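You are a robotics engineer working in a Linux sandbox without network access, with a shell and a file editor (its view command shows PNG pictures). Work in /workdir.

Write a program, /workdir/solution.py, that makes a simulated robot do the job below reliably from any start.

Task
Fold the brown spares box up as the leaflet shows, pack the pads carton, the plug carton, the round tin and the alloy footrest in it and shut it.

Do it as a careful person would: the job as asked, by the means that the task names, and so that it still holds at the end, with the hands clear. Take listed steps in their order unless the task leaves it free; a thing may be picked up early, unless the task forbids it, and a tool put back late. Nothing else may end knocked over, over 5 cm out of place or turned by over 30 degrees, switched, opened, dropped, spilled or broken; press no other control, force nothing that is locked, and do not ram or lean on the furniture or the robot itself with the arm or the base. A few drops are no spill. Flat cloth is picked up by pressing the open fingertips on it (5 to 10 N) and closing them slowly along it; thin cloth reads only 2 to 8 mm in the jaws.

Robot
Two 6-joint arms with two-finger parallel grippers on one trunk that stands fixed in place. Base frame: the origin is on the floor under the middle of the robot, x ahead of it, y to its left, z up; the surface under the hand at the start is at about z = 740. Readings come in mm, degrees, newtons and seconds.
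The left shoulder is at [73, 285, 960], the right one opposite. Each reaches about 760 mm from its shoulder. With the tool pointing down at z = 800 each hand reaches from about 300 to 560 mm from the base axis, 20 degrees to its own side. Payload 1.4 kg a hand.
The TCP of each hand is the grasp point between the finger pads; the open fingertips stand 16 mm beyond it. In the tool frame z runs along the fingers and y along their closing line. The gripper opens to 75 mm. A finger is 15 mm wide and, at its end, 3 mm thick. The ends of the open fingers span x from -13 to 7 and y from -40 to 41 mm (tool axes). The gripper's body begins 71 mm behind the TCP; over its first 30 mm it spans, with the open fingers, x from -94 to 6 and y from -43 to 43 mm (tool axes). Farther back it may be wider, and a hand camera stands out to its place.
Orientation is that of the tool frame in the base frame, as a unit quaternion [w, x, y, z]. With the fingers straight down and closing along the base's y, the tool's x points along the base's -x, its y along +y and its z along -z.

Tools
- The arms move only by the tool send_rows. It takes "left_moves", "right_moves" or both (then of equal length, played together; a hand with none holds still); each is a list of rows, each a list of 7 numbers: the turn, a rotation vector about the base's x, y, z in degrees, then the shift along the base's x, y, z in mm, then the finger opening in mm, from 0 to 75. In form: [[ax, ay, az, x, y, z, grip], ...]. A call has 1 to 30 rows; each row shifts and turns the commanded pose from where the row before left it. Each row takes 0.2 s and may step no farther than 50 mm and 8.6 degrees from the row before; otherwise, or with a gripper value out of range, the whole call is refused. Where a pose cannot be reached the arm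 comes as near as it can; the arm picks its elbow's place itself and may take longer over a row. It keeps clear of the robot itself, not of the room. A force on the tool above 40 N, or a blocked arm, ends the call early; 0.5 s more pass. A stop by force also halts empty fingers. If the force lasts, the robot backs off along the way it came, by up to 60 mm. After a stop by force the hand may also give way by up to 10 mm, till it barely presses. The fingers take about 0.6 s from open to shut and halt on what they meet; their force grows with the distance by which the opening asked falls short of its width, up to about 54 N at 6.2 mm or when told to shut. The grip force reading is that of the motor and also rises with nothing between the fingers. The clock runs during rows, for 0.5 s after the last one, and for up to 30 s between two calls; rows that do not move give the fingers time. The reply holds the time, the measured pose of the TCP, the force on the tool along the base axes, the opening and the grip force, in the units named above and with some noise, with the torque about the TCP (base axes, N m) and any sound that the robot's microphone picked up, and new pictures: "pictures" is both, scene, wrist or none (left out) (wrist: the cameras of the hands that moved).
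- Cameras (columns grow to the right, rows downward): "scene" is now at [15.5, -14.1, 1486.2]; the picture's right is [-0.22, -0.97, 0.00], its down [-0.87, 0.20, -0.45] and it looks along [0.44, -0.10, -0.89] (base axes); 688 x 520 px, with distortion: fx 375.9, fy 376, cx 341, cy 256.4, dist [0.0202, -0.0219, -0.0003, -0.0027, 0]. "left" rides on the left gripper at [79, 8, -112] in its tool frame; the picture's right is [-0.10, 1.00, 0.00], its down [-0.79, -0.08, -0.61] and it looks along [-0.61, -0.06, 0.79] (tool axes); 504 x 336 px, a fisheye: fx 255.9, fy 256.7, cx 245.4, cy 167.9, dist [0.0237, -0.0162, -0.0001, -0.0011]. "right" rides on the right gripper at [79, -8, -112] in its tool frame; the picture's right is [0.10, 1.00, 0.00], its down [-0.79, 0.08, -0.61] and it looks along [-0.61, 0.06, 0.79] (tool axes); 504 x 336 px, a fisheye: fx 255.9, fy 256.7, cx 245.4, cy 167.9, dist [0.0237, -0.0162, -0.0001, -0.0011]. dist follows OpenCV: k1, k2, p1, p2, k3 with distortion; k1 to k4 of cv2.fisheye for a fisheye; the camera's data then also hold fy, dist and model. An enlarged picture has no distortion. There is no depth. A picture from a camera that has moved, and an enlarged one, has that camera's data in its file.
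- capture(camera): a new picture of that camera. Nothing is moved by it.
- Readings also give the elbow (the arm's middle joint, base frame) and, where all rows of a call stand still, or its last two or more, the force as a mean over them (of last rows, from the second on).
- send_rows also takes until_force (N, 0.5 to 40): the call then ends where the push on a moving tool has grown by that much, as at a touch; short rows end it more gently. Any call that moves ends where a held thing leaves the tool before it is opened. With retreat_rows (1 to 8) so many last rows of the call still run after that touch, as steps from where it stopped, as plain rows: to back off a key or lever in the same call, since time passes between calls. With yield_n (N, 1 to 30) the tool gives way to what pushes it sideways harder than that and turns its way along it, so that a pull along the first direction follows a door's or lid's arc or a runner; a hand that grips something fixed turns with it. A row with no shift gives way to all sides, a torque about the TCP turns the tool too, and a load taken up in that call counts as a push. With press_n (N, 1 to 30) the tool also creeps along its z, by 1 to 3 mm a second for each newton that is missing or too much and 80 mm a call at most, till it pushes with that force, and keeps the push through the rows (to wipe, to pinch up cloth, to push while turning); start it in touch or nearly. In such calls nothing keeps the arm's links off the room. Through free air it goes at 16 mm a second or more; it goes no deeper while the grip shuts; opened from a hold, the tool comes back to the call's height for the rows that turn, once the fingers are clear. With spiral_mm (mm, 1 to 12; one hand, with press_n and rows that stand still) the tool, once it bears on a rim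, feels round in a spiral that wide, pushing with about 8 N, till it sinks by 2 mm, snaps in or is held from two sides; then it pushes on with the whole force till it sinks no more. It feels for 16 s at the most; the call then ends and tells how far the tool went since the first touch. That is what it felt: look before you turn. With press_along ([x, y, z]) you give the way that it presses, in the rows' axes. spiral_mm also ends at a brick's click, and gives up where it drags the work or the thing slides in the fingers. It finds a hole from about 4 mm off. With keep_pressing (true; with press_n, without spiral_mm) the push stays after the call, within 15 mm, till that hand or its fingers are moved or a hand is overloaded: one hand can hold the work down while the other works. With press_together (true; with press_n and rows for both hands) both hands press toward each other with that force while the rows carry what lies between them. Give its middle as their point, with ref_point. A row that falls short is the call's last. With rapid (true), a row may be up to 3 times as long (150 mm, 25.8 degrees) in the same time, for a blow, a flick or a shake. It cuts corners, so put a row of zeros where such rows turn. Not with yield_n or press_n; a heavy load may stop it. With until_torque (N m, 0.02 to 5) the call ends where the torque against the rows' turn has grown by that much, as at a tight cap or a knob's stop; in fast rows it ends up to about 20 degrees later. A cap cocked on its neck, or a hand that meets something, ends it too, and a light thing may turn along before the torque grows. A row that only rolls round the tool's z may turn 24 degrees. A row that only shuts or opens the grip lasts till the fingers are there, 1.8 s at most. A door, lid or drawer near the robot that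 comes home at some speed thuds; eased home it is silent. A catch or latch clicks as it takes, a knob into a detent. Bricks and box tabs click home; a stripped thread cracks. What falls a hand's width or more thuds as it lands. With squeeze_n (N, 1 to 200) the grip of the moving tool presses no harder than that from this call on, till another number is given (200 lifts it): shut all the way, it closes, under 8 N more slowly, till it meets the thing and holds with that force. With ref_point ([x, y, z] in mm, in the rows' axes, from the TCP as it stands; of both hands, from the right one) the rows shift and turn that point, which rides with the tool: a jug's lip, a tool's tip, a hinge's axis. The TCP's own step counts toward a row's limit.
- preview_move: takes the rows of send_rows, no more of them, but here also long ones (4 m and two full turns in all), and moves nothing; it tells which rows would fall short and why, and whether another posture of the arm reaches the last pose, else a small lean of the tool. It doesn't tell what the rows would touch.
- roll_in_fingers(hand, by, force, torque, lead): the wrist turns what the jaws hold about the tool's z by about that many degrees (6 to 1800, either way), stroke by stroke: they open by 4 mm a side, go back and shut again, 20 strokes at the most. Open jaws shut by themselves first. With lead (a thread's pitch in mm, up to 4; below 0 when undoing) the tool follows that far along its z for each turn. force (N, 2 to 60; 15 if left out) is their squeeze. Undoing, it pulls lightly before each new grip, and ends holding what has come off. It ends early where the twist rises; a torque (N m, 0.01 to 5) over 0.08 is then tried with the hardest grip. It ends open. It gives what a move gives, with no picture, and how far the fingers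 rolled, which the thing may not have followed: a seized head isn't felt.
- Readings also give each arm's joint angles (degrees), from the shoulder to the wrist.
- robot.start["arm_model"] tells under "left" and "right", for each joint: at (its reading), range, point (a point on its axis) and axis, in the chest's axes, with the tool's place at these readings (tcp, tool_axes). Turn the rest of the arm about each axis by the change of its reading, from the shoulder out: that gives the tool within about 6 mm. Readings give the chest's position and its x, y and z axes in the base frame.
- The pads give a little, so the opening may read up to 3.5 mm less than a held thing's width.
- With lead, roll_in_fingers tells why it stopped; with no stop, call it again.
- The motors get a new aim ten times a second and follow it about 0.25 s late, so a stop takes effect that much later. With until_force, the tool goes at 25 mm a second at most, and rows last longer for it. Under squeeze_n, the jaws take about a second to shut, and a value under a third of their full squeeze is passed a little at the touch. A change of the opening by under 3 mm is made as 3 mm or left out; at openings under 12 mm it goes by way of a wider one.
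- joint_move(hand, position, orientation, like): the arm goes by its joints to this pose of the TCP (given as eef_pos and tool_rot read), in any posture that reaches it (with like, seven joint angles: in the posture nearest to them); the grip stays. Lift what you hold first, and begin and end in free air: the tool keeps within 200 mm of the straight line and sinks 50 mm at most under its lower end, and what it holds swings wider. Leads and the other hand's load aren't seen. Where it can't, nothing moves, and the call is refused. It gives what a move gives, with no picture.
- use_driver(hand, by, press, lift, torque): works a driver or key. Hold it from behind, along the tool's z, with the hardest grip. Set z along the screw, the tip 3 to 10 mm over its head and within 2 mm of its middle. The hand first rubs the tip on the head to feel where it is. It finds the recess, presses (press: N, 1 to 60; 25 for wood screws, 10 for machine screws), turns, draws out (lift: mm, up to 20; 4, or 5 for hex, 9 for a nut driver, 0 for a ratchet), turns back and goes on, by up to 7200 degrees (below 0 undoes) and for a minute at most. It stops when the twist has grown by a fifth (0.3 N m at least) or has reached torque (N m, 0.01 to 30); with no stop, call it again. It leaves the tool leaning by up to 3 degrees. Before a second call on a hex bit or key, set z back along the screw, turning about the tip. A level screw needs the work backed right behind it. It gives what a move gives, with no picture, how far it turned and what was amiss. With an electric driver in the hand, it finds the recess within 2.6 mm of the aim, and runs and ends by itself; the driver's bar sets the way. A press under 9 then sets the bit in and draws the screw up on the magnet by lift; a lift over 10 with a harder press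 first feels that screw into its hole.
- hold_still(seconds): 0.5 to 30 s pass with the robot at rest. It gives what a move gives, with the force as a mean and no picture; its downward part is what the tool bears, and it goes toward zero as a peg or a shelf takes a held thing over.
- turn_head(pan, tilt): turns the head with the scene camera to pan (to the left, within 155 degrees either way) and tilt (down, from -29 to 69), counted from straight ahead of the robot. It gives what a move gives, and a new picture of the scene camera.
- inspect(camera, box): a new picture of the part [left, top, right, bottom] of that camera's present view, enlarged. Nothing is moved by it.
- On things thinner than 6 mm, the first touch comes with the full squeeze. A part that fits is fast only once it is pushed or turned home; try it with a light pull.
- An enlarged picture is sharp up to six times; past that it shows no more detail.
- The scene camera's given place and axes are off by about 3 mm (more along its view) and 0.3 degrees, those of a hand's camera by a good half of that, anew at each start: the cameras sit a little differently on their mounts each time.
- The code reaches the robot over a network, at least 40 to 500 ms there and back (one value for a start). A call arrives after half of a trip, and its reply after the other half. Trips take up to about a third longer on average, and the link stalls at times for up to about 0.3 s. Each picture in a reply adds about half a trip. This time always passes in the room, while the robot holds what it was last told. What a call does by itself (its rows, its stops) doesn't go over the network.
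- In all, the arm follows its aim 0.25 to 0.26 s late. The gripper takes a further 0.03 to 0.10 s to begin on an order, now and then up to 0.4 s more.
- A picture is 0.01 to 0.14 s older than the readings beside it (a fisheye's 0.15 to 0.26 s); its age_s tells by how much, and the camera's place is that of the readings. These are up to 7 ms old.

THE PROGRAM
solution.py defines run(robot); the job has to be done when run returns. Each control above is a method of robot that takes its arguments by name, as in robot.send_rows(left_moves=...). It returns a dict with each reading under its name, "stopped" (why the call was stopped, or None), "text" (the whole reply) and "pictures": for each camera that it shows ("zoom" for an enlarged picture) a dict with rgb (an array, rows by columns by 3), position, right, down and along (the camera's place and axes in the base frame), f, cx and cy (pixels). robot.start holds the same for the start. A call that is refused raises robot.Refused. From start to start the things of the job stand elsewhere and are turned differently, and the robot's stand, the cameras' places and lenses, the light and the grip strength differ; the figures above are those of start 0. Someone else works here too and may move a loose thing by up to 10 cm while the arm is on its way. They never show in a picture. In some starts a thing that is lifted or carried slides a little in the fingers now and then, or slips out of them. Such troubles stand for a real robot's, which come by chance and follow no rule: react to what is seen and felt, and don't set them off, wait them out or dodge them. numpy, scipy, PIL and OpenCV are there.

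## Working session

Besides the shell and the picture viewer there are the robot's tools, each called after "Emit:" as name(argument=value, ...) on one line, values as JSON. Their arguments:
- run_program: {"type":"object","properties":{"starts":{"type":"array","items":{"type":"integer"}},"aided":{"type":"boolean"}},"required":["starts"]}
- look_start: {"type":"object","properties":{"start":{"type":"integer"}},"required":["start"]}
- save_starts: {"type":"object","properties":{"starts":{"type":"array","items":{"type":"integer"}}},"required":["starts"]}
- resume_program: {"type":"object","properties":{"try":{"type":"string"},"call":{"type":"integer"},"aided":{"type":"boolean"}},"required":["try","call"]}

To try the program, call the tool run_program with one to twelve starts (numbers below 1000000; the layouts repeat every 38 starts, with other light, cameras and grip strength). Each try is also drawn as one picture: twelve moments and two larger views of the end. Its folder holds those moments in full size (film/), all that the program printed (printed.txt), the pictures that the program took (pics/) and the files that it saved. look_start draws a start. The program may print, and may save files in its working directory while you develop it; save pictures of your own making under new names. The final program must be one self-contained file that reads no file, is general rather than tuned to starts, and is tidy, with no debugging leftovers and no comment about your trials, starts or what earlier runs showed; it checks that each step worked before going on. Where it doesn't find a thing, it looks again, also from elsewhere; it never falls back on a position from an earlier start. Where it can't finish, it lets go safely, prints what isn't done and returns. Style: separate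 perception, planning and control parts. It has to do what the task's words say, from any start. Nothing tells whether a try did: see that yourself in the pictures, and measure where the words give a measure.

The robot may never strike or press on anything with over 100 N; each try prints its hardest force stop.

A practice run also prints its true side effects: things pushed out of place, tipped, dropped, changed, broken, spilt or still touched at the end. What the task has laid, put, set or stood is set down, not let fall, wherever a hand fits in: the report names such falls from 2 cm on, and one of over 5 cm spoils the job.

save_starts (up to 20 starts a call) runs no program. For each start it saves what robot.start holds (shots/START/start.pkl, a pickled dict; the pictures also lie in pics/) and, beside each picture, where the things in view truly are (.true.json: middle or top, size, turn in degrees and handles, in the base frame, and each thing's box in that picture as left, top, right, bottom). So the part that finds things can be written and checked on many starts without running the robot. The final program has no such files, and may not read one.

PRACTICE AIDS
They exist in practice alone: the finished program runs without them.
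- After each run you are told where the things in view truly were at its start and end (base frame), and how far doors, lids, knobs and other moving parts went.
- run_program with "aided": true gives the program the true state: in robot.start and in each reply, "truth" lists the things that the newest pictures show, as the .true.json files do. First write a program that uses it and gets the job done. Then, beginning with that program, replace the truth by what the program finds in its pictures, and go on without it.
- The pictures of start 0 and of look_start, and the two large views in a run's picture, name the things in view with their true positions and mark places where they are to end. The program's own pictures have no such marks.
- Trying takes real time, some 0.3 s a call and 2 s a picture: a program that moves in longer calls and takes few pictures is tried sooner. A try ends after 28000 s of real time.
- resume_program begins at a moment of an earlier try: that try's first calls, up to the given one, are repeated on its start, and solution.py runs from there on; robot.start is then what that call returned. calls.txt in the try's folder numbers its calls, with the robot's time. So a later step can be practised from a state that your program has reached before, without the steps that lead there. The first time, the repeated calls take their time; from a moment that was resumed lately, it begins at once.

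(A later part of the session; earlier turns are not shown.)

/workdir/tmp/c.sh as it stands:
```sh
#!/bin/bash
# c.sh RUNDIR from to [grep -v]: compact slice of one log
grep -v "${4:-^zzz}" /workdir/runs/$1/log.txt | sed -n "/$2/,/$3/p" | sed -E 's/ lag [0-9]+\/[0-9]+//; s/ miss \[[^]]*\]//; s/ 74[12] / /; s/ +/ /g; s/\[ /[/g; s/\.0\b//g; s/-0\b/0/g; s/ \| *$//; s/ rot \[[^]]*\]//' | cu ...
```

Emit:
run_program(starts=[15,35,23,29,19,37], aided=true)

```text
start 15: the program crashed; ended at 485 s after 232 calls; force stops 2, the hardest at 40 N; side effects: none; picture: runs/049_start15/film.png
truly, at the start (base frame, mm): brown spares box middle [415.0, 91.0, 741.0], turned -2.0 degrees; pads carton middle [313.0, -242.0, 750.0], turned 144.0 degrees; brown spares box inside top [415.0, 92.0, 743.0], turned -2.0 degrees; plug carton middle [372.0, -407.0, 750.0], turned 125.0 degrees; round tin middle [613.0, -305.0, 750.0], turned -178.0 degrees; alloy footrest middle [423.0, -274.0, 750.0], turned 144.0 degrees; brown spares box left front ear middle [294.0, -19.0, 741.0], turned to -0.0 degrees (shut 90.0, open 0.0); brown spares box left side middle [297.0, 94.0, 741.0], turned to 0.0 degrees (shut 90.0, open 0.0); brown spares box front wall middle [412.0, -23.0, 741.0], turned to -0.0 degrees (shut 90.0, open 0.0); brown spares box wall top middle [411.0, -52.0, 741.0], turned to -0.0 degrees (shut 90.0, open 0.0); brown spares box inner wall middle [410.0, -82.0, 741.0], turned to -0.0 degrees (shut 90.0, open 0.0); brown spares box left back ear middle [300.0, 206.0, 741.0], turned to 0.0 degrees (shut 90.0, open 0.0); brown spares box back wall middle [418.0, 204.0, 741.0], turned to -0.0 degrees (shut 90.0, open 0.0); brown spares box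 right front ear middle [530.0, -25.0, 741.0], turned to -0.0 degrees (shut 90.0, open 0.0); brown spares box right side middle [533.0, 87.0, 741.0], turned to 0.0 degrees (shut 90.0, open 0.0); brown spares box left lid wing middle [313.0, 318.0, 741.0], turned to 0.0 degrees (shut 90.0, open 0.0)
truly, at the end (base frame, mm): brown spares box middle [364.0, 134.0, 742.0], turned 1.0 degrees; pads carton middle [313.0, -242.0, 750.0], turned 144.0 degrees; brown spares box inside top [364.0, 135.0, 743.0], turned 1.0 degrees; plug carton middle [372.0, -407.0, 750.0], turned 125.0 degrees; round tin middle [613.0, -305.0, 750.0], turned -178.0 degrees; alloy footrest middle [423.0, -274.0, 750.0], turned 144.0 degrees; brown spares box inner wall middle [366.0, -23.0, 766.0], turned to 65.6 degrees (shut 90.0, open 0.0); brown spares box wall top middle [366.0, -10.0, 742.0], turned to 1.4 degrees (shut 90.0, open 0.0); brown spares box front wall middle [366.0, 20.0, 741.0], turned to -0.0 degrees (shut 90.0, open 0.0); brown spares box left front ear middle [268.0, 20.0, 767.0], turned to -3.6 degrees (shut 90.0, open 0.0); brown spares box right front ear middle [471.0, 23.0, 764.0], turned to -6.3 degrees (shut 90.0, open 0.0); brown spares box right side middle [467.0, 135.0, 766.0], turned to 66.0 degrees (shut 90.0, open 0.0); brown spares box left side middle [268.0, 132.0, 768.0], turned to 79.5 degrees (shut 90.0, open 0.0); brown spares box back wall middle [363.0, 247.0, 742.0], turned to -0.0 degrees (shut 90.0, open 0.0); brown spares box left back ear middle [264.0, 245.0, 767.0], turned to -3.7 degrees (shut 90.0, open 0.0); brown spares box right back ear middle [468.0, 247.0, 764.0], turned to -6.4 degrees (shut 90.0, open 0.0)
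truly, parts that move: brown spares box left front ear turns from 90 (shut) to 0 (open) degrees: -0 at the start, -14.9 to 0.4 on the way, -3.6 at the end; brown spares box left side turns from 90 (shut) to 0 (open) degrees: 0 at the start, 0 to 144.3 on the way, 79.5 at the end; brown spares box front wall turns from 90 (shut) to 0 (open) degrees: -0 at the start, -0.6 to 0.8 on the way, -0 at the end; brown spares box wall top turns from 90 (shut) to 0 (open) degrees: -0 at the start, -0.9 to 8.8 on the way, 1.4 at the end; brown spares box inner wall turns from 90 (shut) to 0 (open) degrees: -0 at the start, -0.1 to 117.8 on the way, 65.6 at the end; brown spares box left back ear turns from 90 (shut) to 0 (open) degrees: 0 at the start, -15 to 0.3 on the way, -3.7 at the end; brown spares box back wall turns from 90 (shut) to 0 (open) degrees: -0 at the start, -0.2 to 0.4 on the way, -0 at the end; brown spares box right front ear turns from 90 (shut) to 0 (open) degrees: -0 at the start, -26.2 to 0.6 on the way, -6.3 at the end
Traceback (most recent call last):
  File "solution.py", line 1493, in run
    for name in job.variant: job.crease(L, name, 0, -X, (365, 165), 0, 0)
                             ~~~~~~~~~~^^^^^^^^^^^^^^^^^^^^^^^^^^^^^^^^^^
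  File "solution.py", line 1271, in crease
    raise Failure("the %s panel does not stay up" % name)
<run_path>.Failure: the inner panel does not stay up

start 35: the program crashed; ended at 445 s after 219 calls; force stops 1, the hardest at 40 N; side effects: none; picture: runs/049_start35/film.png
truly, at the start (base frame, mm): brown spares box middle [431.0, 122.0, 741.0], turned 14.0 degrees; pads carton middle [466.0, -210.0, 750.0], turned 160.0 degrees; brown spares box inside top [431.0, 124.0, 743.0], turned 14.0 degrees; plug carton middle [563.0, -105.0, 750.0], turned 70.0 degrees; round tin middle [528.0, -387.0, 750.0], turned -56.0 degrees; alloy footrest middle [329.0, -354.0, 750.0], turned -101.0 degrees; brown spares box left side middle [316.0, 94.0, 741.0], turned to 0.0 degrees (shut 90.0, open 0.0); brown spares box left front ear middle [343.0, -15.0, 741.0], turned to -0.0 degrees (shut 90.0, open 0.0); brown spares box left back ear middle [289.0, 203.0, 741.0], turned to 0.0 degrees (shut 90.0, open 0.0); brown spares box front wall middle [458.0, 12.0, 741.0], turned to -0.0 degrees (shut 90.0, open 0.0); brown spares box wall top middle [465.0, -17.0, 741.0], turned to -0.0 degrees (shut 90.0, open 0.0); brown spares box back wall middle [404.0, 232.0, 741.0], turned to -0.0 degrees (shut 90.0, open 0.0); brown spares box inner wall middle [472.0, -45.0, 741.0], turned to -0.0 degrees (shut 90.0, open 0.0); brown spares box right side middle [546.0, 151.0, 741.0], turned to 0.0 degrees (shut 90.0, open 0.0); brown spares box left lid wing middle [273.0, 315.0, 741.0], turned to 0.0 degrees (shut 90.0, open 0.0); brown spares box right front ear middle [573.0, 42.0, 741.0], turned to -0.0 degrees (shut 90.0, open 0.0)
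truly, at the end (base frame, mm): brown spares box middle [370.0, 109.0, 742.0], turned 5.0 degrees; pads carton middle [466.0, -210.0, 750.0], turned 160.0 degrees; brown spares box inside top [370.0, 111.0, 743.0], turned 5.0 degrees; plug carton middle [563.0, -105.0, 750.0], turned 70.0 degrees; round tin middle [528.0, -387.0, 750.0], turned -56.0 degrees; alloy footrest middle [329.0, -354.0, 750.0], turned -101.0 degrees; brown spares box inner wall middle [383.0, -43.0, 767.0], turned to 75.6 degrees (shut 90.0, open 0.0); brown spares box front wall middle [380.0, -4.0, 742.0], turned to 0.1 degrees (shut 90.0, open 0.0); brown spares box wall top middle [382.0, -34.0, 742.0], turned to 1.0 degrees (shut 90.0, open 0.0); brown spares box left front ear middle [281.0, -12.0, 767.0], turned to -5.2 degrees (shut 90.0, open 0.0); brown spares box right front ear middle [484.0, 6.0, 765.0], turned to -3.0 degrees (shut 90.0, open 0.0); brown spares box left side middle [274.0, 101.0, 768.0], turned to 80.1 degrees (shut 90.0, open 0.0); brown spares box right side middle [473.0, 118.0, 766.0], turned to 63.9 degrees (shut 90.0, open 0.0); brown spares box back wall middle [360.0, 222.0, 742.0], turned to -0.2 degrees (shut 90.0, open 0.0); brown spares box left back ear middle [262.0, 213.0, 767.0], turned to -5.3 degrees (shut 90.0, open 0.0); brown spares box right back ear middle [464.0, 230.0, 765.0], turned to -2.9 degrees (shut 90.0, open 0.0)
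truly, parts that move: brown spares box left side turns from 90 (shut) to 0 (open) degrees: 0 at the start, 0 to 145 on the way, 80.1 at the end; brown spares box left front ear turns from 90 (shut) to 0 (open) degrees: -0 at the start, -17.2 to 0.4 on the way, -5.2 at the end; brown spares box left back ear turns from 90 (shut) to 0 (open) degrees: 0 at the start, -17.2 to 0.4 on the way, -5.3 at the end; brown spares box front wall turns from 90 (shut) to 0 (open) degrees: -0 at the start, -0.3 to 0.6 on the way, 0.1 at the end; brown spares box wall top turns from 90 (shut) to 0 (open) degrees: -0 at the start, -0.9 to 9.3 on the way, 1 at the end; brown spares box back wall turns from 90 (shut) to 0 (open) degrees: -0 at the start, -0.4 to 0.3 on the way, -0.2 at the end; brown spares box inner wall turns from 90 (shut) to 0 (open) degrees: -0 at the start, -0.1 to 135.8 on the way, 75.6 at the end; brown spares box right side turns from 90 (shut) to 0 (open) degrees: 0 at the start, 0 to 143.3 on the way, 63.9 at the end
Traceback (most recent call last):
  File "solution.py", line 1493, in run
    for name in job.variant: job.crease(L, name, 0, -X, (365, 165), 0, 0)
                             ~~~~~~~~~~^^^^^^^^^^^^^^^^^^^^^^^^^^^^^^^^^^
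  File "solution.py", line 1271, in crease
    raise Failure("the %s panel does not stay up" % name)
<run_path>.Failure: the inner panel does not stay up

start 23: the program crashed; ended at 906 s after 364 calls; force stops 3, the hardest at 40 N; side effects: spares box back is still touched; spares box right back ear is still touched; picture: runs/049_start23/film.png
truly, at the start (base frame, mm): brown spares box middle [452.0, 61.0, 741.0], turned -5.0 degrees; pads carton middle [259.0, -254.0, 750.0], turned 86.0 degrees; brown spares box inside top [452.0, 62.0, 743.0], turned -5.0 degrees; plug carton middle [587.0, -304.0, 750.0], turned -89.0 degrees; round tin middle [416.0, -264.0, 750.0], turned -146.0 degrees; alloy footrest middle [343.0, -297.0, 750.0], turned -91.0 degrees; brown spares box left front ear middle [325.0, -42.0, 741.0], turned to -0.0 degrees (shut 90.0, open 0.0); brown spares box left side middle [334.0, 70.0, 741.0], turned to 0.0 degrees (shut 90.0, open 0.0); brown spares box front wall middle [443.0, -52.0, 741.0], turned to -0.0 degrees (shut 90.0, open 0.0); brown spares box wall top middle [440.0, -82.0, 741.0], turned to -0.0 degrees (shut 90.0, open 0.0); brown spares box left back ear middle [344.0, 182.0, 741.0], turned to 0.0 degrees (shut 90.0, open 0.0); brown spares box inner wall middle [438.0, -111.0, 741.0], turned to -0.0 degrees (shut 90.0, open 0.0); brown spares box back wall middle [461.0, 173.0, 741.0], turned to -0.0 degrees (shut 90.0, open 0.0); brown spares box right front ear middle [560.0, -61.0, 741.0], turned to -0.0 degrees (shut 90.0, open 0.0); brown spares box right side middle [570.0, 51.0, 741.0], turned to 0.0 degrees (shut 90.0, open 0.0); brown spares box left lid wing middle [363.0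, 293.0, 741.0], turned to 0.0 degrees (shut 90.0, open 0.0)
truly, at the end (base frame, mm): brown spares box middle [387.0, -94.0, 741.0], turned 0.0 degrees; pads carton middle [255.0, -254.0, 750.0], turned 91.0 degrees; brown spares box inside top [387.0, -92.0, 743.0], turned 0.0 degrees; plug carton middle [587.0, -304.0, 750.0], turned -89.0 degrees; alloy footrest middle [343.0, -297.0, 750.0], turned -91.0 degrees; brown spares box back wall middle [387.0, 20.0, 741.0], turned to 0.0 degrees (shut 90.0, open 0.0); brown spares box left back ear middle [320.0, -5.0, 772.0], turned to 78.7 degrees (shut 90.0, open 0.0); brown spares box right back ear middle [455.0, 2.0, 771.0], turned to 65.5 degrees (shut 90.0, open 0.0); brown spares box left lid wing middle [300.0, 131.0, 762.0], turned to 92.3 degrees (shut 90.0, open 0.0); brown spares box lid middle [387.0, 128.0, 741.0], turned to -0.0 degrees (shut 90.0, open 0.0); brown spares box lid flap middle [386.0, 231.0, 742.0], turned to 0.4 degrees (shut 90.0, open 0.0); brown spares box right lid wing middle [481.0, 131.0, 761.0], turned to 68.8 degrees (shut 90.0, open 0.0); brown spares box left side middle [292.0, -94.0, 768.0], turned to 81.3 degrees (shut 90.0, open 0.0); brown spares box right side middle [482.0, -93.0, 768.0], turned to 82.6 degrees (shut 90.0, open 0.0); brown spares box left front ear middle [321.0, -183.0, 772.0], turned to 79.0 degrees (shut 90.0, open 0.0); brown spares box right front ear middle [454.0, -182.0, 772.0], turned to 80.0 degrees (shut 90.0, open 0.0)
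truly, parts that move: brown spares box left front ear turns from 90 (shut) to 0 (open) degrees: -0 at the start, -17.4 to 149.8 on the way, 79 at the end; brown spares box left side turns from 90 (shut) to 0 (open) degrees: 0 at the start, 0 to 145 on the way, 81.3 at the end; brown spares box front wall turns from 90 (shut) to 0 (open) degrees: -0 at the start, -0.5 to 90.4 on the way, 46.6 at the end; brown spares box wall top turns from 90 (shut) to 0 (open) degrees: -0 at the start, -0.8 to 9.3 on the way, 1.3 at the end; brown spares box left back ear turns from 90 (shut) to 0 (open) degrees: 0 at the start, -17.6 to 150.5 on the way, 78.7 at the end; brown spares box inner wall turns from 90 (shut) to 0 (open) degrees: -0 at the start, -0.1 to 115.7 on the way, 65.7 at the end; brown spares box back wall turns from 90 (shut) to 0 (open) degrees: -0 at the start, -0.6 to 1 on the way, 0 at the end; brown spares box right front ear turns from 90 (shut) to 0 (open) degrees: -0 at the start, -15.2 to 149 on the way, 80 at the end
Traceback (most recent call last):
  File "solution.py", line 1505, in run
    job.flatten(L, 'near_wing', 250, Y, 28); job.flatten(L, 'far_wing', 250, Y, 28); job.lift_off(R)
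                                             ~~~~~~~~~~~^^^^^^^^^^^^^^^^^^^^^^^^^^^
  File "solution.py", line 1282, in flatten
    self.travel(arm, raised(first, 40), 0)
    ~~~~~~~~~~~^^^^^^^^^^^^^^^^^^^^^^^^^^^
  File "solution.py", line 1111, in travel
    raise Failure("the %s arm was stopped on its way" % arm.name)
<run_path>.Failure: the left arm was stopped on its way

start 29: the program ran to its end; ended at 980 s after 480 calls; force stops 0; side effects: none; picture: runs/049_start29/film.png
truly, at the start (base frame, mm): brown spares box middle [438.0, 161.0, 741.0], turned -4.0 degrees; pads carton middle [418.0, -280.0, 750.0], turned -76.0 degrees; brown spares box inside top [438.0, 162.0, 743.0], turned -4.0 degrees; plug carton middle [616.0, -212.0, 750.0], turned -139.0 degrees; round tin middle [504.0, -158.0, 750.0], turned 74.0 degrees; alloy footrest middle [291.0, -259.0, 750.0], turned 166.0 degrees; brown spares box left front ear middle [313.0, 57.0, 741.0], turned to -0.0 degrees (shut 90.0, open 0.0); brown spares box left side middle [320.0, 169.0, 741.0], turned to 0.0 degrees (shut 90.0, open 0.0); brown spares box front wall middle [430.0, 48.0, 741.0], turned to -0.0 degrees (shut 90.0, open 0.0); brown spares box wall top middle [428.0, 18.0, 741.0], turned to -0.0 degrees (shut 90.0, open 0.0); brown spares box inner wall middle [426.0, -12.0, 741.0], turned to -0.0 degrees (shut 90.0, open 0.0); brown spares box left back ear middle [328.0, 281.0, 741.0], turned to 0.0 degrees (shut 90.0, open 0.0); brown spares box back wall middle [446.0, 274.0, 741.0], turned to -0.0 degrees (shut 90.0, open 0.0); brown spares box right front ear middle [548.0, 40.0, 741.0], turned to -0.0 degrees (shut 90.0, open 0.0); brown spares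 box right side middle [556.0, 152.0, 741.0], turned to 0.0 degrees (shut 90.0, open 0.0); brown spares box right back ear middle [564.0, 265.0, 741.0], turned to 0.0 degrees (shut 90.0, open 0.0)
truly, at the end (base frame, mm): brown spares box middle [361.0, 8.0, 742.0], turned -5.0 degrees; pads carton middle [424.0, -279.0, 750.0], turned -77.0 degrees; brown spares box inside top [362.0, 10.0, 743.0], turned -5.0 degrees; plug carton middle [616.0, -212.0, 750.0], turned -139.0 degrees; round tin middle [506.0, -158.0, 750.0], turned 74.0 degrees; alloy footrest middle [291.0, -259.0, 750.0], turned 166.0 degrees; brown spares box lid flap middle [392.0, 324.0, 758.0], turned to 49.8 degrees (shut 90.0, open 0.0); brown spares box left lid wing middle [298.0, 240.0, 762.0], turned to 95.0 degrees (shut 90.0, open 0.0); brown spares box lid middle [382.0, 228.0, 741.0], turned to 0.0 degrees (shut 90.0, open 0.0); brown spares box inner wall middle [350.0, -110.0, 806.0], turned to 69.1 degrees (shut 90.0, open 0.0); brown spares box wall top middle [349.0, -119.0, 780.0], turned to 4.6 degrees (shut 90.0, open 0.0); brown spares box right lid wing middle [474.0, 223.0, 762.0], turned to 78.0 degrees (shut 90.0, open 0.0)
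truly, parts that move: brown spares box left front ear turns from 90 (shut) to 0 (open) degrees: -0 at the start, -16.4 to 149.4 on the way, 78.3 at the end; brown spares box left side turns from 90 (shut) to 0 (open) degrees: 0 at the start, 0 to 144.7 on the way, 80.7 at the end; brown spares box front wall turns from 90 (shut) to 0 (open) degrees: -0 at the start, -1.5 to 92.9 on the way, 42.8 at the end; brown spares box wall top turns from 90 (shut) to 0 (open) degrees: -0 at the start, -0 to 11 on the way, 4.6 at the end; brown spares box inner wall turns from 90 (shut) to 0 (open) degrees: -0 at the start, -0.1 to 125 on the way, 69.1 at the end; brown spares box left back ear turns from 90 (shut) to 0 (open) degrees: 0 at the start, -16.5 to 150.6 on the way, 77.5 at the end; brown spares box back wall turns from 90 (shut) to 0 (open) degrees: -0 at the start, -0.7 to 0.5 on the way, -0 at the end; brown spares box right front ear turns from 90 (shut) to 0 (open) degrees: -0 at the start, -16.8 to 149.7 on the way, 78.3 at the end

start 19: the program crashed; ended at 548 s after 223 calls; force stops 2, the hardest at 40 N; side effects: none; picture: runs/049_start19/film.png
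truly, at the start (base frame, mm): brown spares box middle [322.0, 78.0, 741.0], turned 16.0 degrees; pads carton middle [498.0, -246.0, 750.0], turned 146.0 degrees; brown spares box inside top [322.0, 80.0, 743.0], turned 16.0 degrees; plug carton middle [496.0, -152.0, 750.0], turned 142.0 degrees; round tin middle [237.0, -187.0, 750.0], turned 63.0 degrees; alloy footrest middle [344.0, -290.0, 750.0], turned -93.0 degrees; brown spares box left side middle [209.0, 46.0, 741.0], turned to 0.0 degrees (shut 90.0, open 0.0); brown spares box front wall middle [353.0, -31.0, 741.0], turned to -0.0 degrees (shut 90.0, open 0.0); brown spares box left front ear middle [239.0, -62.0, 741.0], turned to -0.0 degrees (shut 90.0, open 0.0); brown spares box back wall middle [292.0, 187.0, 741.0], turned to -0.0 degrees (shut 90.0, open 0.0); brown spares box left back ear middle [178.0, 155.0, 741.0], turned to 0.0 degrees (shut 90.0, open 0.0); brown spares box inner wall middle [369.0, -88.0, 741.0], turned to -0.0 degrees (shut 90.0, open 0.0); brown spares box wall top middle [361.0, -60.0, 741.0], turned to -0.0 degrees (shut 90.0, open 0.0); brown spares box right side middle [436.0, 110.0, 741.0], turned to 0.0 degrees (shut 90.0, open 0.0); brown spares box right front ear middle [466.0, 2.0, 741.0], turned to -0.0 degrees (shut 90.0, open 0.0); brown spares box right back ear middle [406.0, 219.0, 741.0], turned to 0.0 degrees (shut 90.0, open 0.0)
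truly, at the end (base frame, mm): brown spares box middle [366.0, 139.0, 742.0], turned 8.0 degrees; pads carton middle [498.0, -246.0, 750.0], turned 146.0 degrees; brown spares box inside top [366.0, 140.0, 743.0], turned 8.0 degrees; plug carton middle [496.0, -152.0, 750.0], turned 142.0 degrees; round tin middle [237.0, -187.0, 750.0], turned 63.0 degrees; alloy footrest middle [344.0, -290.0, 750.0], turned -93.0 degrees; brown spares box inner wall middle [388.0, -17.0, 766.0], turned to 64.2 degrees (shut 90.0, open 0.0); brown spares box wall top middle [386.0, -3.0, 742.0], turned to 2.2 degrees (shut 90.0, open 0.0); brown spares box front wall middle [382.0, 26.0, 742.0], turned to -0.0 degrees (shut 90.0, open 0.0); brown spares box right front ear middle [485.0, 42.0, 765.0], turned to -4.0 degrees (shut 90.0, open 0.0); brown spares box left front ear middle [284.0, 14.0, 767.0], turned to -5.2 degrees (shut 90.0, open 0.0); brown spares box right side middle [468.0, 153.0, 766.0], turned to 64.9 degrees (shut 90.0, open 0.0); brown spares box left side middle [271.0, 126.0, 768.0], turned to 81.4 degrees (shut 90.0, open 0.0); brown spares box back wall middle [350.0, 251.0, 742.0], turned to -0.0 degrees (shut 90.0, open 0.0); brown spares box right back ear middle [454.0, 264.0, 765.0], turned to -3.8 degrees (shut 90.0, open 0.0); brown spares box left back ear middle [253.0, 237.0, 767.0], turned to -5.4 degrees (shut 90.0, open 0.0)
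truly, parts that move: brown spares box left side turns from 90 (shut) to 0 (open) degrees: 0 at the start, 0 to 144.6 on the way, 81.4 at the end; brown spares box front wall turns from 90 (shut) to 0 (open) degrees: -0 at the start, -0.6 to 0.6 on the way, -0 at the end; brown spares box left front ear turns from 90 (shut) to 0 (open) degrees: -0 at the start, -16.4 to 0.3 on the way, -5.2 at the end; brown spares box back wall turns from 90 (shut) to 0 (open) degrees: -0 at the start, -0.1 to 0.6 on the way, -0 at the end; brown spares box left back ear turns from 90 (shut) to 0 (open) degrees: 0 at the start, -16.5 to 0.3 on the way, -5.4 at the end; brown spares box inner wall turns from 90 (shut) to 0 (open) degrees: -0 at the start, -0 to 117.4 on the way, 64.2 at the end; brown spares box wall top turns from 90 (shut) to 0 (open) degrees: -0 at the start, -0 to 12.1 on the way, 2.2 at the end; brown spares box right side turns from 90 (shut) to 0 (open) degrees: 0 at the start, 0 to 143.7 on the way, 64.9 at the end
Traceback (most recent call last):
  File "solution.py", line 1493, in run
    for name in job.variant: job.crease(L, name, 0, -X, (365, 165), 0, 0)
                             ~~~~~~~~~~^^^^^^^^^^^^^^^^^^^^^^^^^^^^^^^^^^
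  File "solution.py", line 1271, in crease
    raise Failure("the %s panel does not stay up" % name)
<run_path>.Failure: the top panel does not stay up

start 37: the program crashed; ended at 1024 s after 466 calls; force stops 2, the hardest at 40 N; side effects: spares box back is still touched; spares box right back ear is still touched; picture: runs/049_start37/film.png
truly, at the start (base frame, mm): brown spares box middle [394.0, 43.0, 741.0], turned 27.0 degrees; pads carton middle [384.0, -244.0, 750.0], turned -137.0 degrees; brown spares box inside top [393.0, 45.0, 743.0], turned 27.0 degrees; plug carton middle [500.0, -421.0, 750.0], turned 92.0 degrees; round tin middle [630.0, -289.0, 750.0], turned -161.0 degrees; alloy footrest middle [562.0, -205.0, 750.0], turned 26.0 degrees; brown spares box left side middle [288.0, -9.0, 741.0], turned to 0.0 degrees (shut 90.0, open 0.0); brown spares box left back ear middle [238.0, 91.0, 741.0], turned to 0.0 degrees (shut 90.0, open 0.0); brown spares box back wall middle [343.0, 145.0, 741.0], turned to -0.0 degrees (shut 90.0, open 0.0); brown spares box left front ear middle [339.0, -110.0, 741.0], turned to -0.0 degrees (shut 90.0, open 0.0); brown spares box left lid wing middle [197.0, 196.0, 741.0], turned to 0.0 degrees (shut 90.0, open 0.0); brown spares box front wall middle [445.0, -58.0, 741.0], turned to -0.0 degrees (shut 90.0, open 0.0); brown spares box lid middle [295.0, 241.0, 741.0], turned to -0.0 degrees (shut 90.0, open 0.0); brown spares box wall top middle [458.0, -85.0, 741.0], turned to -0.0 degrees (shut 90.0, open 0.0); brown spares box right side middle [500.0, 96.0, 741.0], turned to -0.0 degrees (shut 90.0, open 0.0); brown spares box right back ear middle [449.0, 197.0,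 741.0], turned to 0.0 degrees (shut 90.0, open 0.0)
truly, at the end (base frame, mm): brown spares box middle [390.0, -84.0, 741.0], turned -3.0 degrees; brown spares box inside top [390.0, -82.0, 743.0], turned -3.0 degrees; plug carton middle [500.0, -421.0, 750.0], turned 92.0 degrees; round tin middle [630.0, -289.0, 750.0], turned -161.0 degrees; alloy footrest middle [562.0, -205.0, 750.0], turned 26.0 degrees; brown spares box back wall middle [396.0, 29.0, 741.0], turned to -0.1 degrees (shut 90.0, open 0.0); brown spares box left back ear middle [328.0, 9.0, 772.0], turned to 77.9 degrees (shut 90.0, open 0.0); brown spares box right lid wing middle [495.0, 135.0, 761.0], turned to 71.3 degrees (shut 90.0, open 0.0); brown spares box lid middle [402.0, 137.0, 741.0], turned to 0.1 degrees (shut 90.0, open 0.0); brown spares box right back ear middle [461.0, -3.0, 772.0], turned to 87.7 degrees (shut 90.0, open 0.0); brown spares box left lid wing middle [317.0, 145.0, 762.0], turned to 96.0 degrees (shut 90.0, open 0.0); brown spares box lid flap middle [407.0, 240.0, 742.0], turned to 0.7 degrees (shut 90.0, open 0.0); brown spares box left side middle [295.0, -79.0, 768.0], turned to 80.7 degrees (shut 90.0, open 0.0); brown spares box right side middle [486.0, -89.0, 768.0], turned to 81.3 degrees (shut 90.0, open 0.0); brown spares box left front ear middle [318.0, -170.0, 772.0], turned to 77.8 degrees (shut 90.0, open 0.0); brown spares box right front ear middle [453.0, -177.0, 772.0], turned to 76.7 degrees (shut 90.0, open 0.0)
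truly, parts that move: brown spares box left side turns from 90 (shut) to 0 (open) degrees: 0 at the start, 0 to 144.3 on the way, 80.7 at the end; brown spares box left back ear turns from 90 (shut) to 0 (open) degrees: 0 at the start, -15.8 to 149.8 on the way, 77.9 at the end; brown spares box back wall turns from 90 (shut) to 0 (open) degrees: -0 at the start, -0.5 to 0.7 on the way, -0.1 at the end; brown spares box left front ear turns from 90 (shut) to 0 (open) degrees: -0 at the start, -15.7 to 149.9 on the way, 77.8 at the end; brown spares box left lid wing turns from 90 (shut) to 0 (open) degrees: 0 at the start, 0 to 172 on the way, 96 at the end; brown spares box front wall turns from 90 (shut) to 0 (open) degrees: -0 at the start, -0.9 to 7.9 on the way, 1.5 at the end; brown spares box lid turns from 90 (shut) to 0 (open) degrees: -0 at the start, -1.2 to 0.2 on the way, 0.1 at the end; brown spares box wall top turns from 90 (shut) to 0 (open) degrees: -0 at the start, -1.8 to 12.5 on the way, 0.9 at the end
Traceback (most recent call last):
  File "solution.py", line 1505, in run
    job.flatten(L, 'near_wing', 250, Y, 28); job.flatten(L, 'far_wing', 250, Y, 28); job.lift_off(R)
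                                             ~~~~~~~~~~~^^^^^^^^^^^^^^^^^^^^^^^^^^^
  File "solution.py", line 1282, in flatten
    self.travel(arm, raised(first, 40), 0)
    ~~~~~~~~~~~^^^^^^^^^^^^^^^^^^^^^^^^^^^
  File "solution.py", line 1111, in travel
    raise Failure("the %s arm was stopped on its way" % arm.name)
<run_path>.Failure: the left arm was stopped on its way
```

```bash
cd /workdir; for d in runs/049_*; do echo == $d; grep -E "variant|pressed|\] (near|far|inner|top|near_wing|far_wing|flap) |CHECK|sync" $d/log.txt | sed -E 's/ l g.*F \[/ F[/; s/ lag [0-9/]+//; s/\([^)]*\)//; s/^\[[0-9.]+\]//; s/ +/ /g; s/\|//' | tr '\n' ';' | cut -c1-1400; echo; done
```

```text
== runs/049_start15
variant ;CHECKPOINT placed 33; far  ; far  far=26 ; far  far=38 ; far  far=61 ; far  far=75 far_back=0 far_front=0 ; near  ; near  near=22 ; near  near=34 ; near  near=48 ; near  near=70 far=74 ; pressed F[-5 -0 16]  near=144 near_front=-15 near_back=-15 ; near  near_front=-4 near=80 near_back=-4 ; pressed F[ 6 1 30]  far=148 far_back=-21 far_front=-21 ; far  far=84 far_front=-9 far_back=-9 near_back=0 ;CHECKPOINT sides 143; inner  inner=18 far=80 top=0 ; inner  inner=38 far=70 ; inner  inner=50 far=66 top=0 ; inner  inner=53 top=0 ; inner  inner=55 far_front=-7 far=66 far_back=-7 top=0 ; inner  inner=57 far=66 top=0 ; inner  inner=59 far=66 top=0 ; inner  inner=61 far=66 top=0 ; inner  inner=64 far=66 top=0 ; inner  inner=66 far=66 top=0 ;

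== runs/049_start19
variant ;CHECKPOINT placed 31; far  ; far  far=25 ; far  far=42 ; far  far=63 ; far  far=76 far_back=0 far_front=0 ; near  near=18 ; near  near=36 ; near  near=60 ; near  near=72 ; pressed F[-6 -1 17]  near=145 near_front=-16 near_back=-16 ; near  near=82 near_front=-5 near_back=-6 ; pressed F[ 2 -0 4]  far=144 far_back=-17 far_front=-17 STOP row 9 : blocked (hand on something outside) ; far  far=82 far_front=-4 far_back=-4 near_back=0 ;CHECKPOINT sides 133; top  inner=18 far=77 top=0 ; top  inner=38 far=65 top=0 ; top  inner=50 top=3 far=65 ; top  inner=54 top=3 far=65 ; top  inner=57 top=3 far=65 ; top  inner=60 top=3 far=65 ; top  inner=61 top=2 far=65 ; top  inner=63 top=3 far=65 ; top  inner=64 top=2 far=65 ; top  inner=64 top=2 far=65 ;

== runs/049_start23
variant ;CHECKPOINT placed 33; far  ; far  far=24 ; far  far=42 ; far  far=76 far_back=0 far_front=0 ; near  ; near  ; near  near=17 ; near  near=32 ; near  near=49 ; near  near=70 ; pressed F[-6 -1 17]  near=145 near_front=-17 near_back=-18 ; near  near=82 near_front=-6 near_back=-6 ; pressed F[ 3 -1 5]  far=143 far_back=-15 far_front=-15 STOP row 8 : blocked (hand on something outside) ; far  far=82 far_front=-2 far_back=-2 near_back=0 ;CHECKPOINT sides 143; inner  inner=19 far=80 top=0 ; inner  inner=40 far=69 ; inner  inner=47 top=0 ;sync {'top': 1, 'inner': 47};CHECKPOINT inner 179;CHECKPOINT ears 229;sync {'top': 1, 'inner': 66, 'front': 51, 'near': 82, 'far': 82, 'near_front': 81, 'far_front': 81};CHECKPOINT front 257; far_wing  ; far_wing  far_wing=25 ; far_wing  far_wing=37 ; far_wing  far_wing=69 ; near_wing  ; near_wing  ; near_wing  near_wing=25 ; near_wing  near_wing=38 ; near_wing  near_wing=70 ; pressed F[-2 1 2]  near_wing=170 STOP row 4 : F 40 N ; near_wing  near_wing=92 ;

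== runs/049_start29
variant ;CHECKPOINT placed 42; far  ; far  far=24 ; far  far=41 ; far  far=74 far_back=0 far_front=0 ; near  ; near  ; near  ; near  near=16 ; near  near=29 far=73 ; near  near=48 ; near  near=69 ; pressed F[-6 -1 17]  near=145 near_front=-16 near_back=-16 ; near  near=80 near_front=-5 near_back=-5 ; pressed F[ 8 -4 4]  far=143 far_back=-17 far_front=-17 STOP row 9 : blocked (hand on something outside) ; far  far=81 far_front=-4 far_back=-4 near_back=0 ;CHECKPOINT sides 163; top  inner=18 top=0 ; top  inner=36 top=0 ; top  inner=48 top=2 ; top  inner=48 top=4 ;sync {'top': 4, 'inner': 48};CHECKPOINT inner 207;CHECKPOINT ears 263;sync {'top': 5, 'inner': 69, 'front': 52, 'near': 81, 'far': 82, 'near_front': 80, 'far_front': 81};CHECKPOINT front 290; far_wing  ; far_wing  far_wing=22 ; far_wing  far_wing=35 ; far_wing  far_wing=64 ; far_wing  far_wing=74 ; near_wing  ; near_wing  ; near_wing  near_wing=25 ; near_wing  near_wing=36 ; near_wing  near_wing=68 ; pressed F[-13 -0 29]  near_wing=172 ; near_wing  near_wing=95 ; pressed F[ 9 -3 28]  far_wing=172 ; far_wing  far_wing=97 far_back=54 ; flap  far_wing=83 ; flap  flap=35 ; flap  flap=50 ;CHECKPOINT wings 443;CHECKPOINT back 453; flap r g 0.0 gF 41 tip [15 2 63] off [-5 2 -0] rot [ 1 -0 0] F [-7 0 1]  ; flap r g 0.0 gF 42 tip [-6 3 64] off [-6 3 1] rot [ 1 -1 0] F [-2 -1 1]  ; flap r g 0.0 gF 42 tip [-21 2 64] off [-7 2 1] rot

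== runs/049_start35
variant ;CHECKPOINT placed 33; far  ; far  ; far  far=24 ; far  far=41 ; far  far=74 far_back=0 far_front=0 ; near  ; near  near=17 ; near  near=36 ; near  near=70 ; pressed F[-6 -2 17]  near=145 near_front=-17 near_back=-17 ; near  near=81 near_front=-5 near_back=-5 ; pressed F[ 5 -2 5]  far=143 far_back=-16 far_front=-16 STOP row 9 : blocked (hand on something outside) ; far  far=81 far_front=-3 far_back=-3 near_back=0 ;CHECKPOINT sides 129; inner  inner=19 far=78 top=0 ; inner  inner=37 far=64 ; inner  inner=50 top=0 ; inner  inner=54 top=0 ; inner  inner=58 far=64 top=0 ; inner  inner=62 far=64 top=0 ; inner  inner=66 far=64 top=0 ; inner  inner=69 far=64 top=0 ; inner  inner=73 far=64 top=0 ; inner  inner=76 top=0 ;

== runs/049_start37
variant ;CHECKPOINT placed 43; far  ; far  far=19 ; far  far=24 ; far  far=40 ; far  far=74 far_back=0 far_front=0 ; near  ; near  ; near  ; near  near=18 ; near  near=36 ; near  near=53 ; near  near=71 far=64 ; pressed F[-5 -2 18]  near=144 near_front=-16 near_back=-16 ; near  near=81 near_front=-4 near_back=-4 ; pressed F[-0 1 5]  far=144 far_front=-17 far_back=-17 STOP row 8 : blocked (hand on something outside) ; far  far=82 far_front=-4 far_back=-4 near_back=0 ;CHECKPOINT sides 179; top  far=74 ; top  inner=28 far=67 top=0 ; top  inner=46 far=65 top=0 ; top  inner=51 far=65 top=0 ; top  inner=54 far=65 top=0 ; top  inner=54 ;sync {'top': 1, 'inner': 54};CHECKPOINT inner 239;CHECKPOINT ears 299;sync {'top': 0, 'inner': 68, 'front': 0, 'near': 82, 'far': 82, 'near_front': 79, 'far_front': 77};CHECKPOINT front 337; far_wing  ; far_wing  ; far_wing  far_wing=25 ; far_wing  far_wing=37 ; far_wing  far_wing=66 near_front=0 ; far_wing  far_wing=71 near_front=0 ; near_wing  ; near_wing  ; near_wing  near_wing=19 ; near_wing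  near_wing=33 ; near_wing  near_wing=61 near=81 ; pressed F[-12 -1 29]  near_wing=172 ; near_wing  near_wing=96 ;
```

```bash
cd /workdir; for s in 23 29; do tmp/c.sh 049_start$s 'CHECKPOINT ears' 'CHECKPOINT front' | sed -E 's/ gF [0-9]+//; s/^\[[0-9.]+\] //; s/roll //'; done
```

```text
CHECKPOINT ears 229
hold l g 0 tip [-25 41 2] off [-5 -1 -1] F [-1 5 24] | far_back=70 far=82 
 look r True n 70 sup 0.93 box 369 3 0.4 
x[0 0 0] r g 0 tip [73 -1 5] off [1 -1 -1] F [5 -1 -4]
x[0 0 0] r g 0 tip [63 -2 10] off [0 -2 2] F [3 -5 -2] | inner=54 top=3 front=3 
x[0 1 -1] r g 0 tip [59 -2 21] off [2 -2 3] F [4 -7 -6] | front=14 
x[-2 0 -3] r g 0 tip [52 -2 35] off [2 -2 3] F [6 -7 -4] | front=28 
x[-4 -1 -5] r g 0 tip [36 1 48] off [-3 1 2] F [6 -4 -2] | inner=49 front=51 far_front=79 far=80 
x[-2 1 -5] r g 0 tip [27 1 54] off [-1 1 -1] F [4 -5 -2] | front=61 near_front=83 near=80 far_front=82 far=78 
x[-1 0 -4] r g 25 tip [20 2 65] off [0 2 -5] F [6 0 -2] | front=65 
x[-1 -1 -3] r g 43.9 tip [4 1 74] off [1 1 -6] F [6 -2 -4] | inner=53 front=74 near_front=86 far_front=85 near=79 
x[1 0 -1] r g 43.9 tip [4 1 74] off [0 2 -5] F [5 -2 -4]
x[2 0 1] r g 43.9 tip [4 1 76] off [1 1 -4] F [4 -2 -4]
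x[3 1 2] r g 38.9 tip [-13 1 76] off [-4 1 4] F [-2 -1 -2] | inner=58 front=83 near_front=88 far_front=88 
x[4 0 2] r g 38.9 tip [-13 1 76] off [-4 1 4] F [2 -1 -1]
x[5 -2 2] r g 38.9 tip [-12 1 76] off [-4 1 4] F [4 0 -2]
x[5 -4 2] r g 33.6 tip [-10 0 63] off [3 0 3] F [0 -2 3] | top=9 inner=87 front=75 near_front=86 
x[5 -4 0] r g 30.9 tip [-21 -1 58] off [-9 -1 9] F [-3 -2 13] | front=86 near_front=92 far_front=103 
x[6 -6 -3] r g 30.9 tip [-21 -1 57] off [-9 -1 8] F [-2 -1 15] | far=80 
x[7 -7 -5] r g 31.1 tip [-21 -1 56] off [-8 0 7] F [-2 -1 17] | inner=89 far_front=104 
squeezed r g 10.5 tip [-12 0 54] off [-8 0 7] F [-2 0 18] | inner=116 front=90 near_front=90 far_front=90 near=82 far=85 top=0 
front | inner=66 front=52 near_front=81 far_front=81 far=82 
sync {'top': 1, 'inner': 66, 'front': 51, 'near': 82, 'far': 82, 'near_front': 81, 'far_front': 81}
CHECKPOINT front 257
CHECKPOINT ears 263
hold l g 0 tip [-25 41 -1] off [-5 -1 -3] F [-2 5 24] | far_back=69 far=82 
 look r True n 82 sup 0.90 box 367 2 0.3 
x[0 0 0] r g 0 tip [73 -1 4] off [1 -1 -2] F [4 -2 -4] | inner=43 top=4 
x[0 0 0] r g 0 tip [60 -1 8] off [-2 -1 0] F [4 -4 -5] | inner=49 top=5 front=4 
x[0 -1 1] r g 0 tip [57 -1 21] off [0 -1 3] F [6 -6 -6] | front=17 
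x[-1 -2 0] r g 0 tip [51 -1 34] off [1 -1 2] F [6 -6 -4] | front=30 
x[-3 -4 -1] r g 0 tip [38 0 51] off [-1 1 5] F [5 -5 -2] | front=48 
x[-3 -4 -4] r g 0 tip [26 2 56] off [-2 2 1] F [6 -5 -2] | front=62 far_front=82 near=78 near_front=82 far=79 
x[-2 -5 -3] r g 24.9 tip [21 2 65] off [1 2 -5] F [4 -2 -2] | front=65 
x[-1 -4 -2] r g 24.9 tip [20 1 66] off [0 1 -4] F [7 -2 -3]
x[0 -1 -1] r g 43.8 tip [3 0 75] off [0 1 -5] F [4 -2 -4] | top=7 inner=58 front=70 far_front=84 near_front=84 near=77 far=78 
x[1 -1 1] r g 38.9 tip [-13 0 73] off [-4 0 1] F [2 -1 -2] | top=8 inner=66 front=81 far_front=87 near_front=87 
x[2 -4 1] r g 33.8 tip [-15 0 64] off [-3 0 4] F [-2 -2 3] | top=11 inner=82 near_front=90 
x[3 -5 0] r g 33.8 tip [-15 0 64] off [-3 0 3] F [3 -2 3]
x[4 -6 -1] r g 33.8 tip [-15 0 64] off [-2 0 3] F [0 0 4]
x[4 -7 -2] r g 31.2 tip [-28 0 57] off [-15 0 8] F [-3 -1 14] | front=93 far_front=106 near_front=110 near=80 far=80 
x[6 -8 -3] r g 31.3 tip [-26 1 57] off [-14 1 8] F [-2 0 14]
x[8 -10 -5] r g 31.5 tip [-25 1 56] off [-13 1 7] F [-3 0 17] | inner=84 
squeezed r g 7.8 tip [-8 1 54] off [-5 1 7] F [0 1 18] | top=7 inner=125 front=90 far_front=90 near_front=90 near=85 far=85 
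front | (367 2 0 0) inner=69 top=5 near=81 front=52 near_front=80 far_front=84 
sync {'top': 5, 'inner': 69, 'front': 52, 'near': 81, 'far': 82, 'near_front': 80, 'far_front': 81}
CHECKPOINT front 290
```

```bash
cd /workdir && tmp/c.sh 049_start35 'CHECKPOINT sides' 'zzz' | sed -E 's/ gF [0-9]+//; s/^\[[0-9.]+\] //' | head -24;  tmp/c.sh 049_start29 'CHECKPOINT wings' 'zzz' | sed -E 's/ gF [0-9]+//; s/^\[[0-9.]+\] //'
```

```text
CHECKPOINT sides 129
drag [[-8, 10, 0]] | (373 150 4 0) near_back=-5 
drag [[0, 0, 0]] | (366 158 3 0) 
dragged
 look l True n 91 sup 0.85 box 367 156 3 
 look l True n 126 sup 0.97 box 368 155 2.8 
shut l g 59.8 tip [-11 0 -2] off [1 0 -5] F [3 -4 21] | (366 155 3 0) 
lever 42 50 l g 47.1 tip [-1 -1 -1] off [1 -1 -4] F [0 1 19] | inner=44 top=5 
inner | (366 160 3 0) inner=19 far=78 top=0 
 look l True n 124 sup 0.95 box 370 159 3.1 inner 9(19)
shut l g 59.5 tip [-12 3 -2] off [1 3 -5] F [1 -4 22] | (366 157 3 0) 
lever 48 49 l g 41.5 tip [1 1 1] off [2 1 -5] F [-3 6 25] | inner=77 far=67 
inner | (365 162 3 0) inner=37 far=64 
 look l False n 77 sup 0.64 box 370 159 3.1 inner 9(37)
shut l g 45.6 tip [-7 2 -2] off [-2 2 -4] F [-2 1 20] | (366 158 3 0) inner=40 
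lever 48 49 l g 31.3 tip [-1 1 -2] off [-4 1 -11] F [-2 4 21] | (364 155 4 0) inner=100 top=9 
inner | inner=50 top=0 
 look l False n 76 sup 0.62 box 370 159 3.1 inner 9(50)
shut l g 47.4 tip [-7 2 -2] off [0 2 -5] F [1 -2 21] | (364 153 4 0) 
lever 48 49 l g 29.8 tip [-1 1 -1] off [-5 1 -11] F [0 5 19] | (363 148 5 0) inner=106 top=9 
inner | inner=54 top=0 
 look l False n 75 sup 0.60 box 370 159 3.1 inner 9(54)
shut l g 31.3 tip [-4 2 -2] off [-6 2 -4] F [0 0 21] | (363 144 5 0) inner=68 top=4 
lever 48 49 l g 30.4 tip [0 1 -1] off [-4 1 -11] F [-1 4 20] | (363 140 5 0) inner=111 top=9 far=62 
CHECKPOINT wings 443
hold r g 0 tip [4 22 53] off [24 42 51] F [3 1 18] | (366 6 -5 0) inner=101 top=8 far_front=119 front=79 far=88 near_front=123 far_back=0 near=0 near_back=0
 look l False n 82 sup 0.45 box 385 -91 -4.8 
lifted l g 0 tip [406 170 872] off [-1 -4 1] F [-1 0 -3] | (365 3 -5 0) far_front=122 front=81 far=91 near_front=126 far_back=62 near=92 near_wing=0 flap=0 
upright l g 0 tip [384 -67 913] off [-4 -4 -1] F [-8 4 1] | inner=102 near_back=78 far_wing=0 
back | near_front=125 far_wing=78 flap=50 far_back=0 near_back=0 
CHECKPOINT back 453
hold r g 0 tip [-7 -80 12] off [-7 -1 -42] F [-8 1 16] | (361 8 -5 0) top=5 front=52 inner=69 far_front=81 near_front=80 near_wing=95 far_back=62 far=0 near
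half l g 0 tip [381 -90 861] off [-4 -2 -3] F [-8 6 0] | far=82 near=81 near_back=78 far_wing=0 near_wing=0 flap=0 
low l g 0 tip [385 -92 830] off [0 0 1] F [-9 7 0] | inner=72 far_front=80 front=48 near_front=79 
flap r g 0 tip [15 2 63] off [-5 2 0] F [-7 0 1]
flap r g 0 tip [-6 3 64] off [-6 3 1] F [-2 -1 1]
flap r g 0 tip [-21 2 64] off [-7 2 1] F [-1 1 1]
in l g 0 tip [379 -89 785] off [-6 7 -23] F [2 0 3] | inner=69 front=43 far_front=78 
home l g 0 tip [369 -71 742] off [-15 27 -51] F [-3 1 4]
shut
[None] end | flap=50 near_wing=95 far_wing=78 far=0 far_back=0 far_front=0 near=0 near_front=0 near_back=0 front=0 
```

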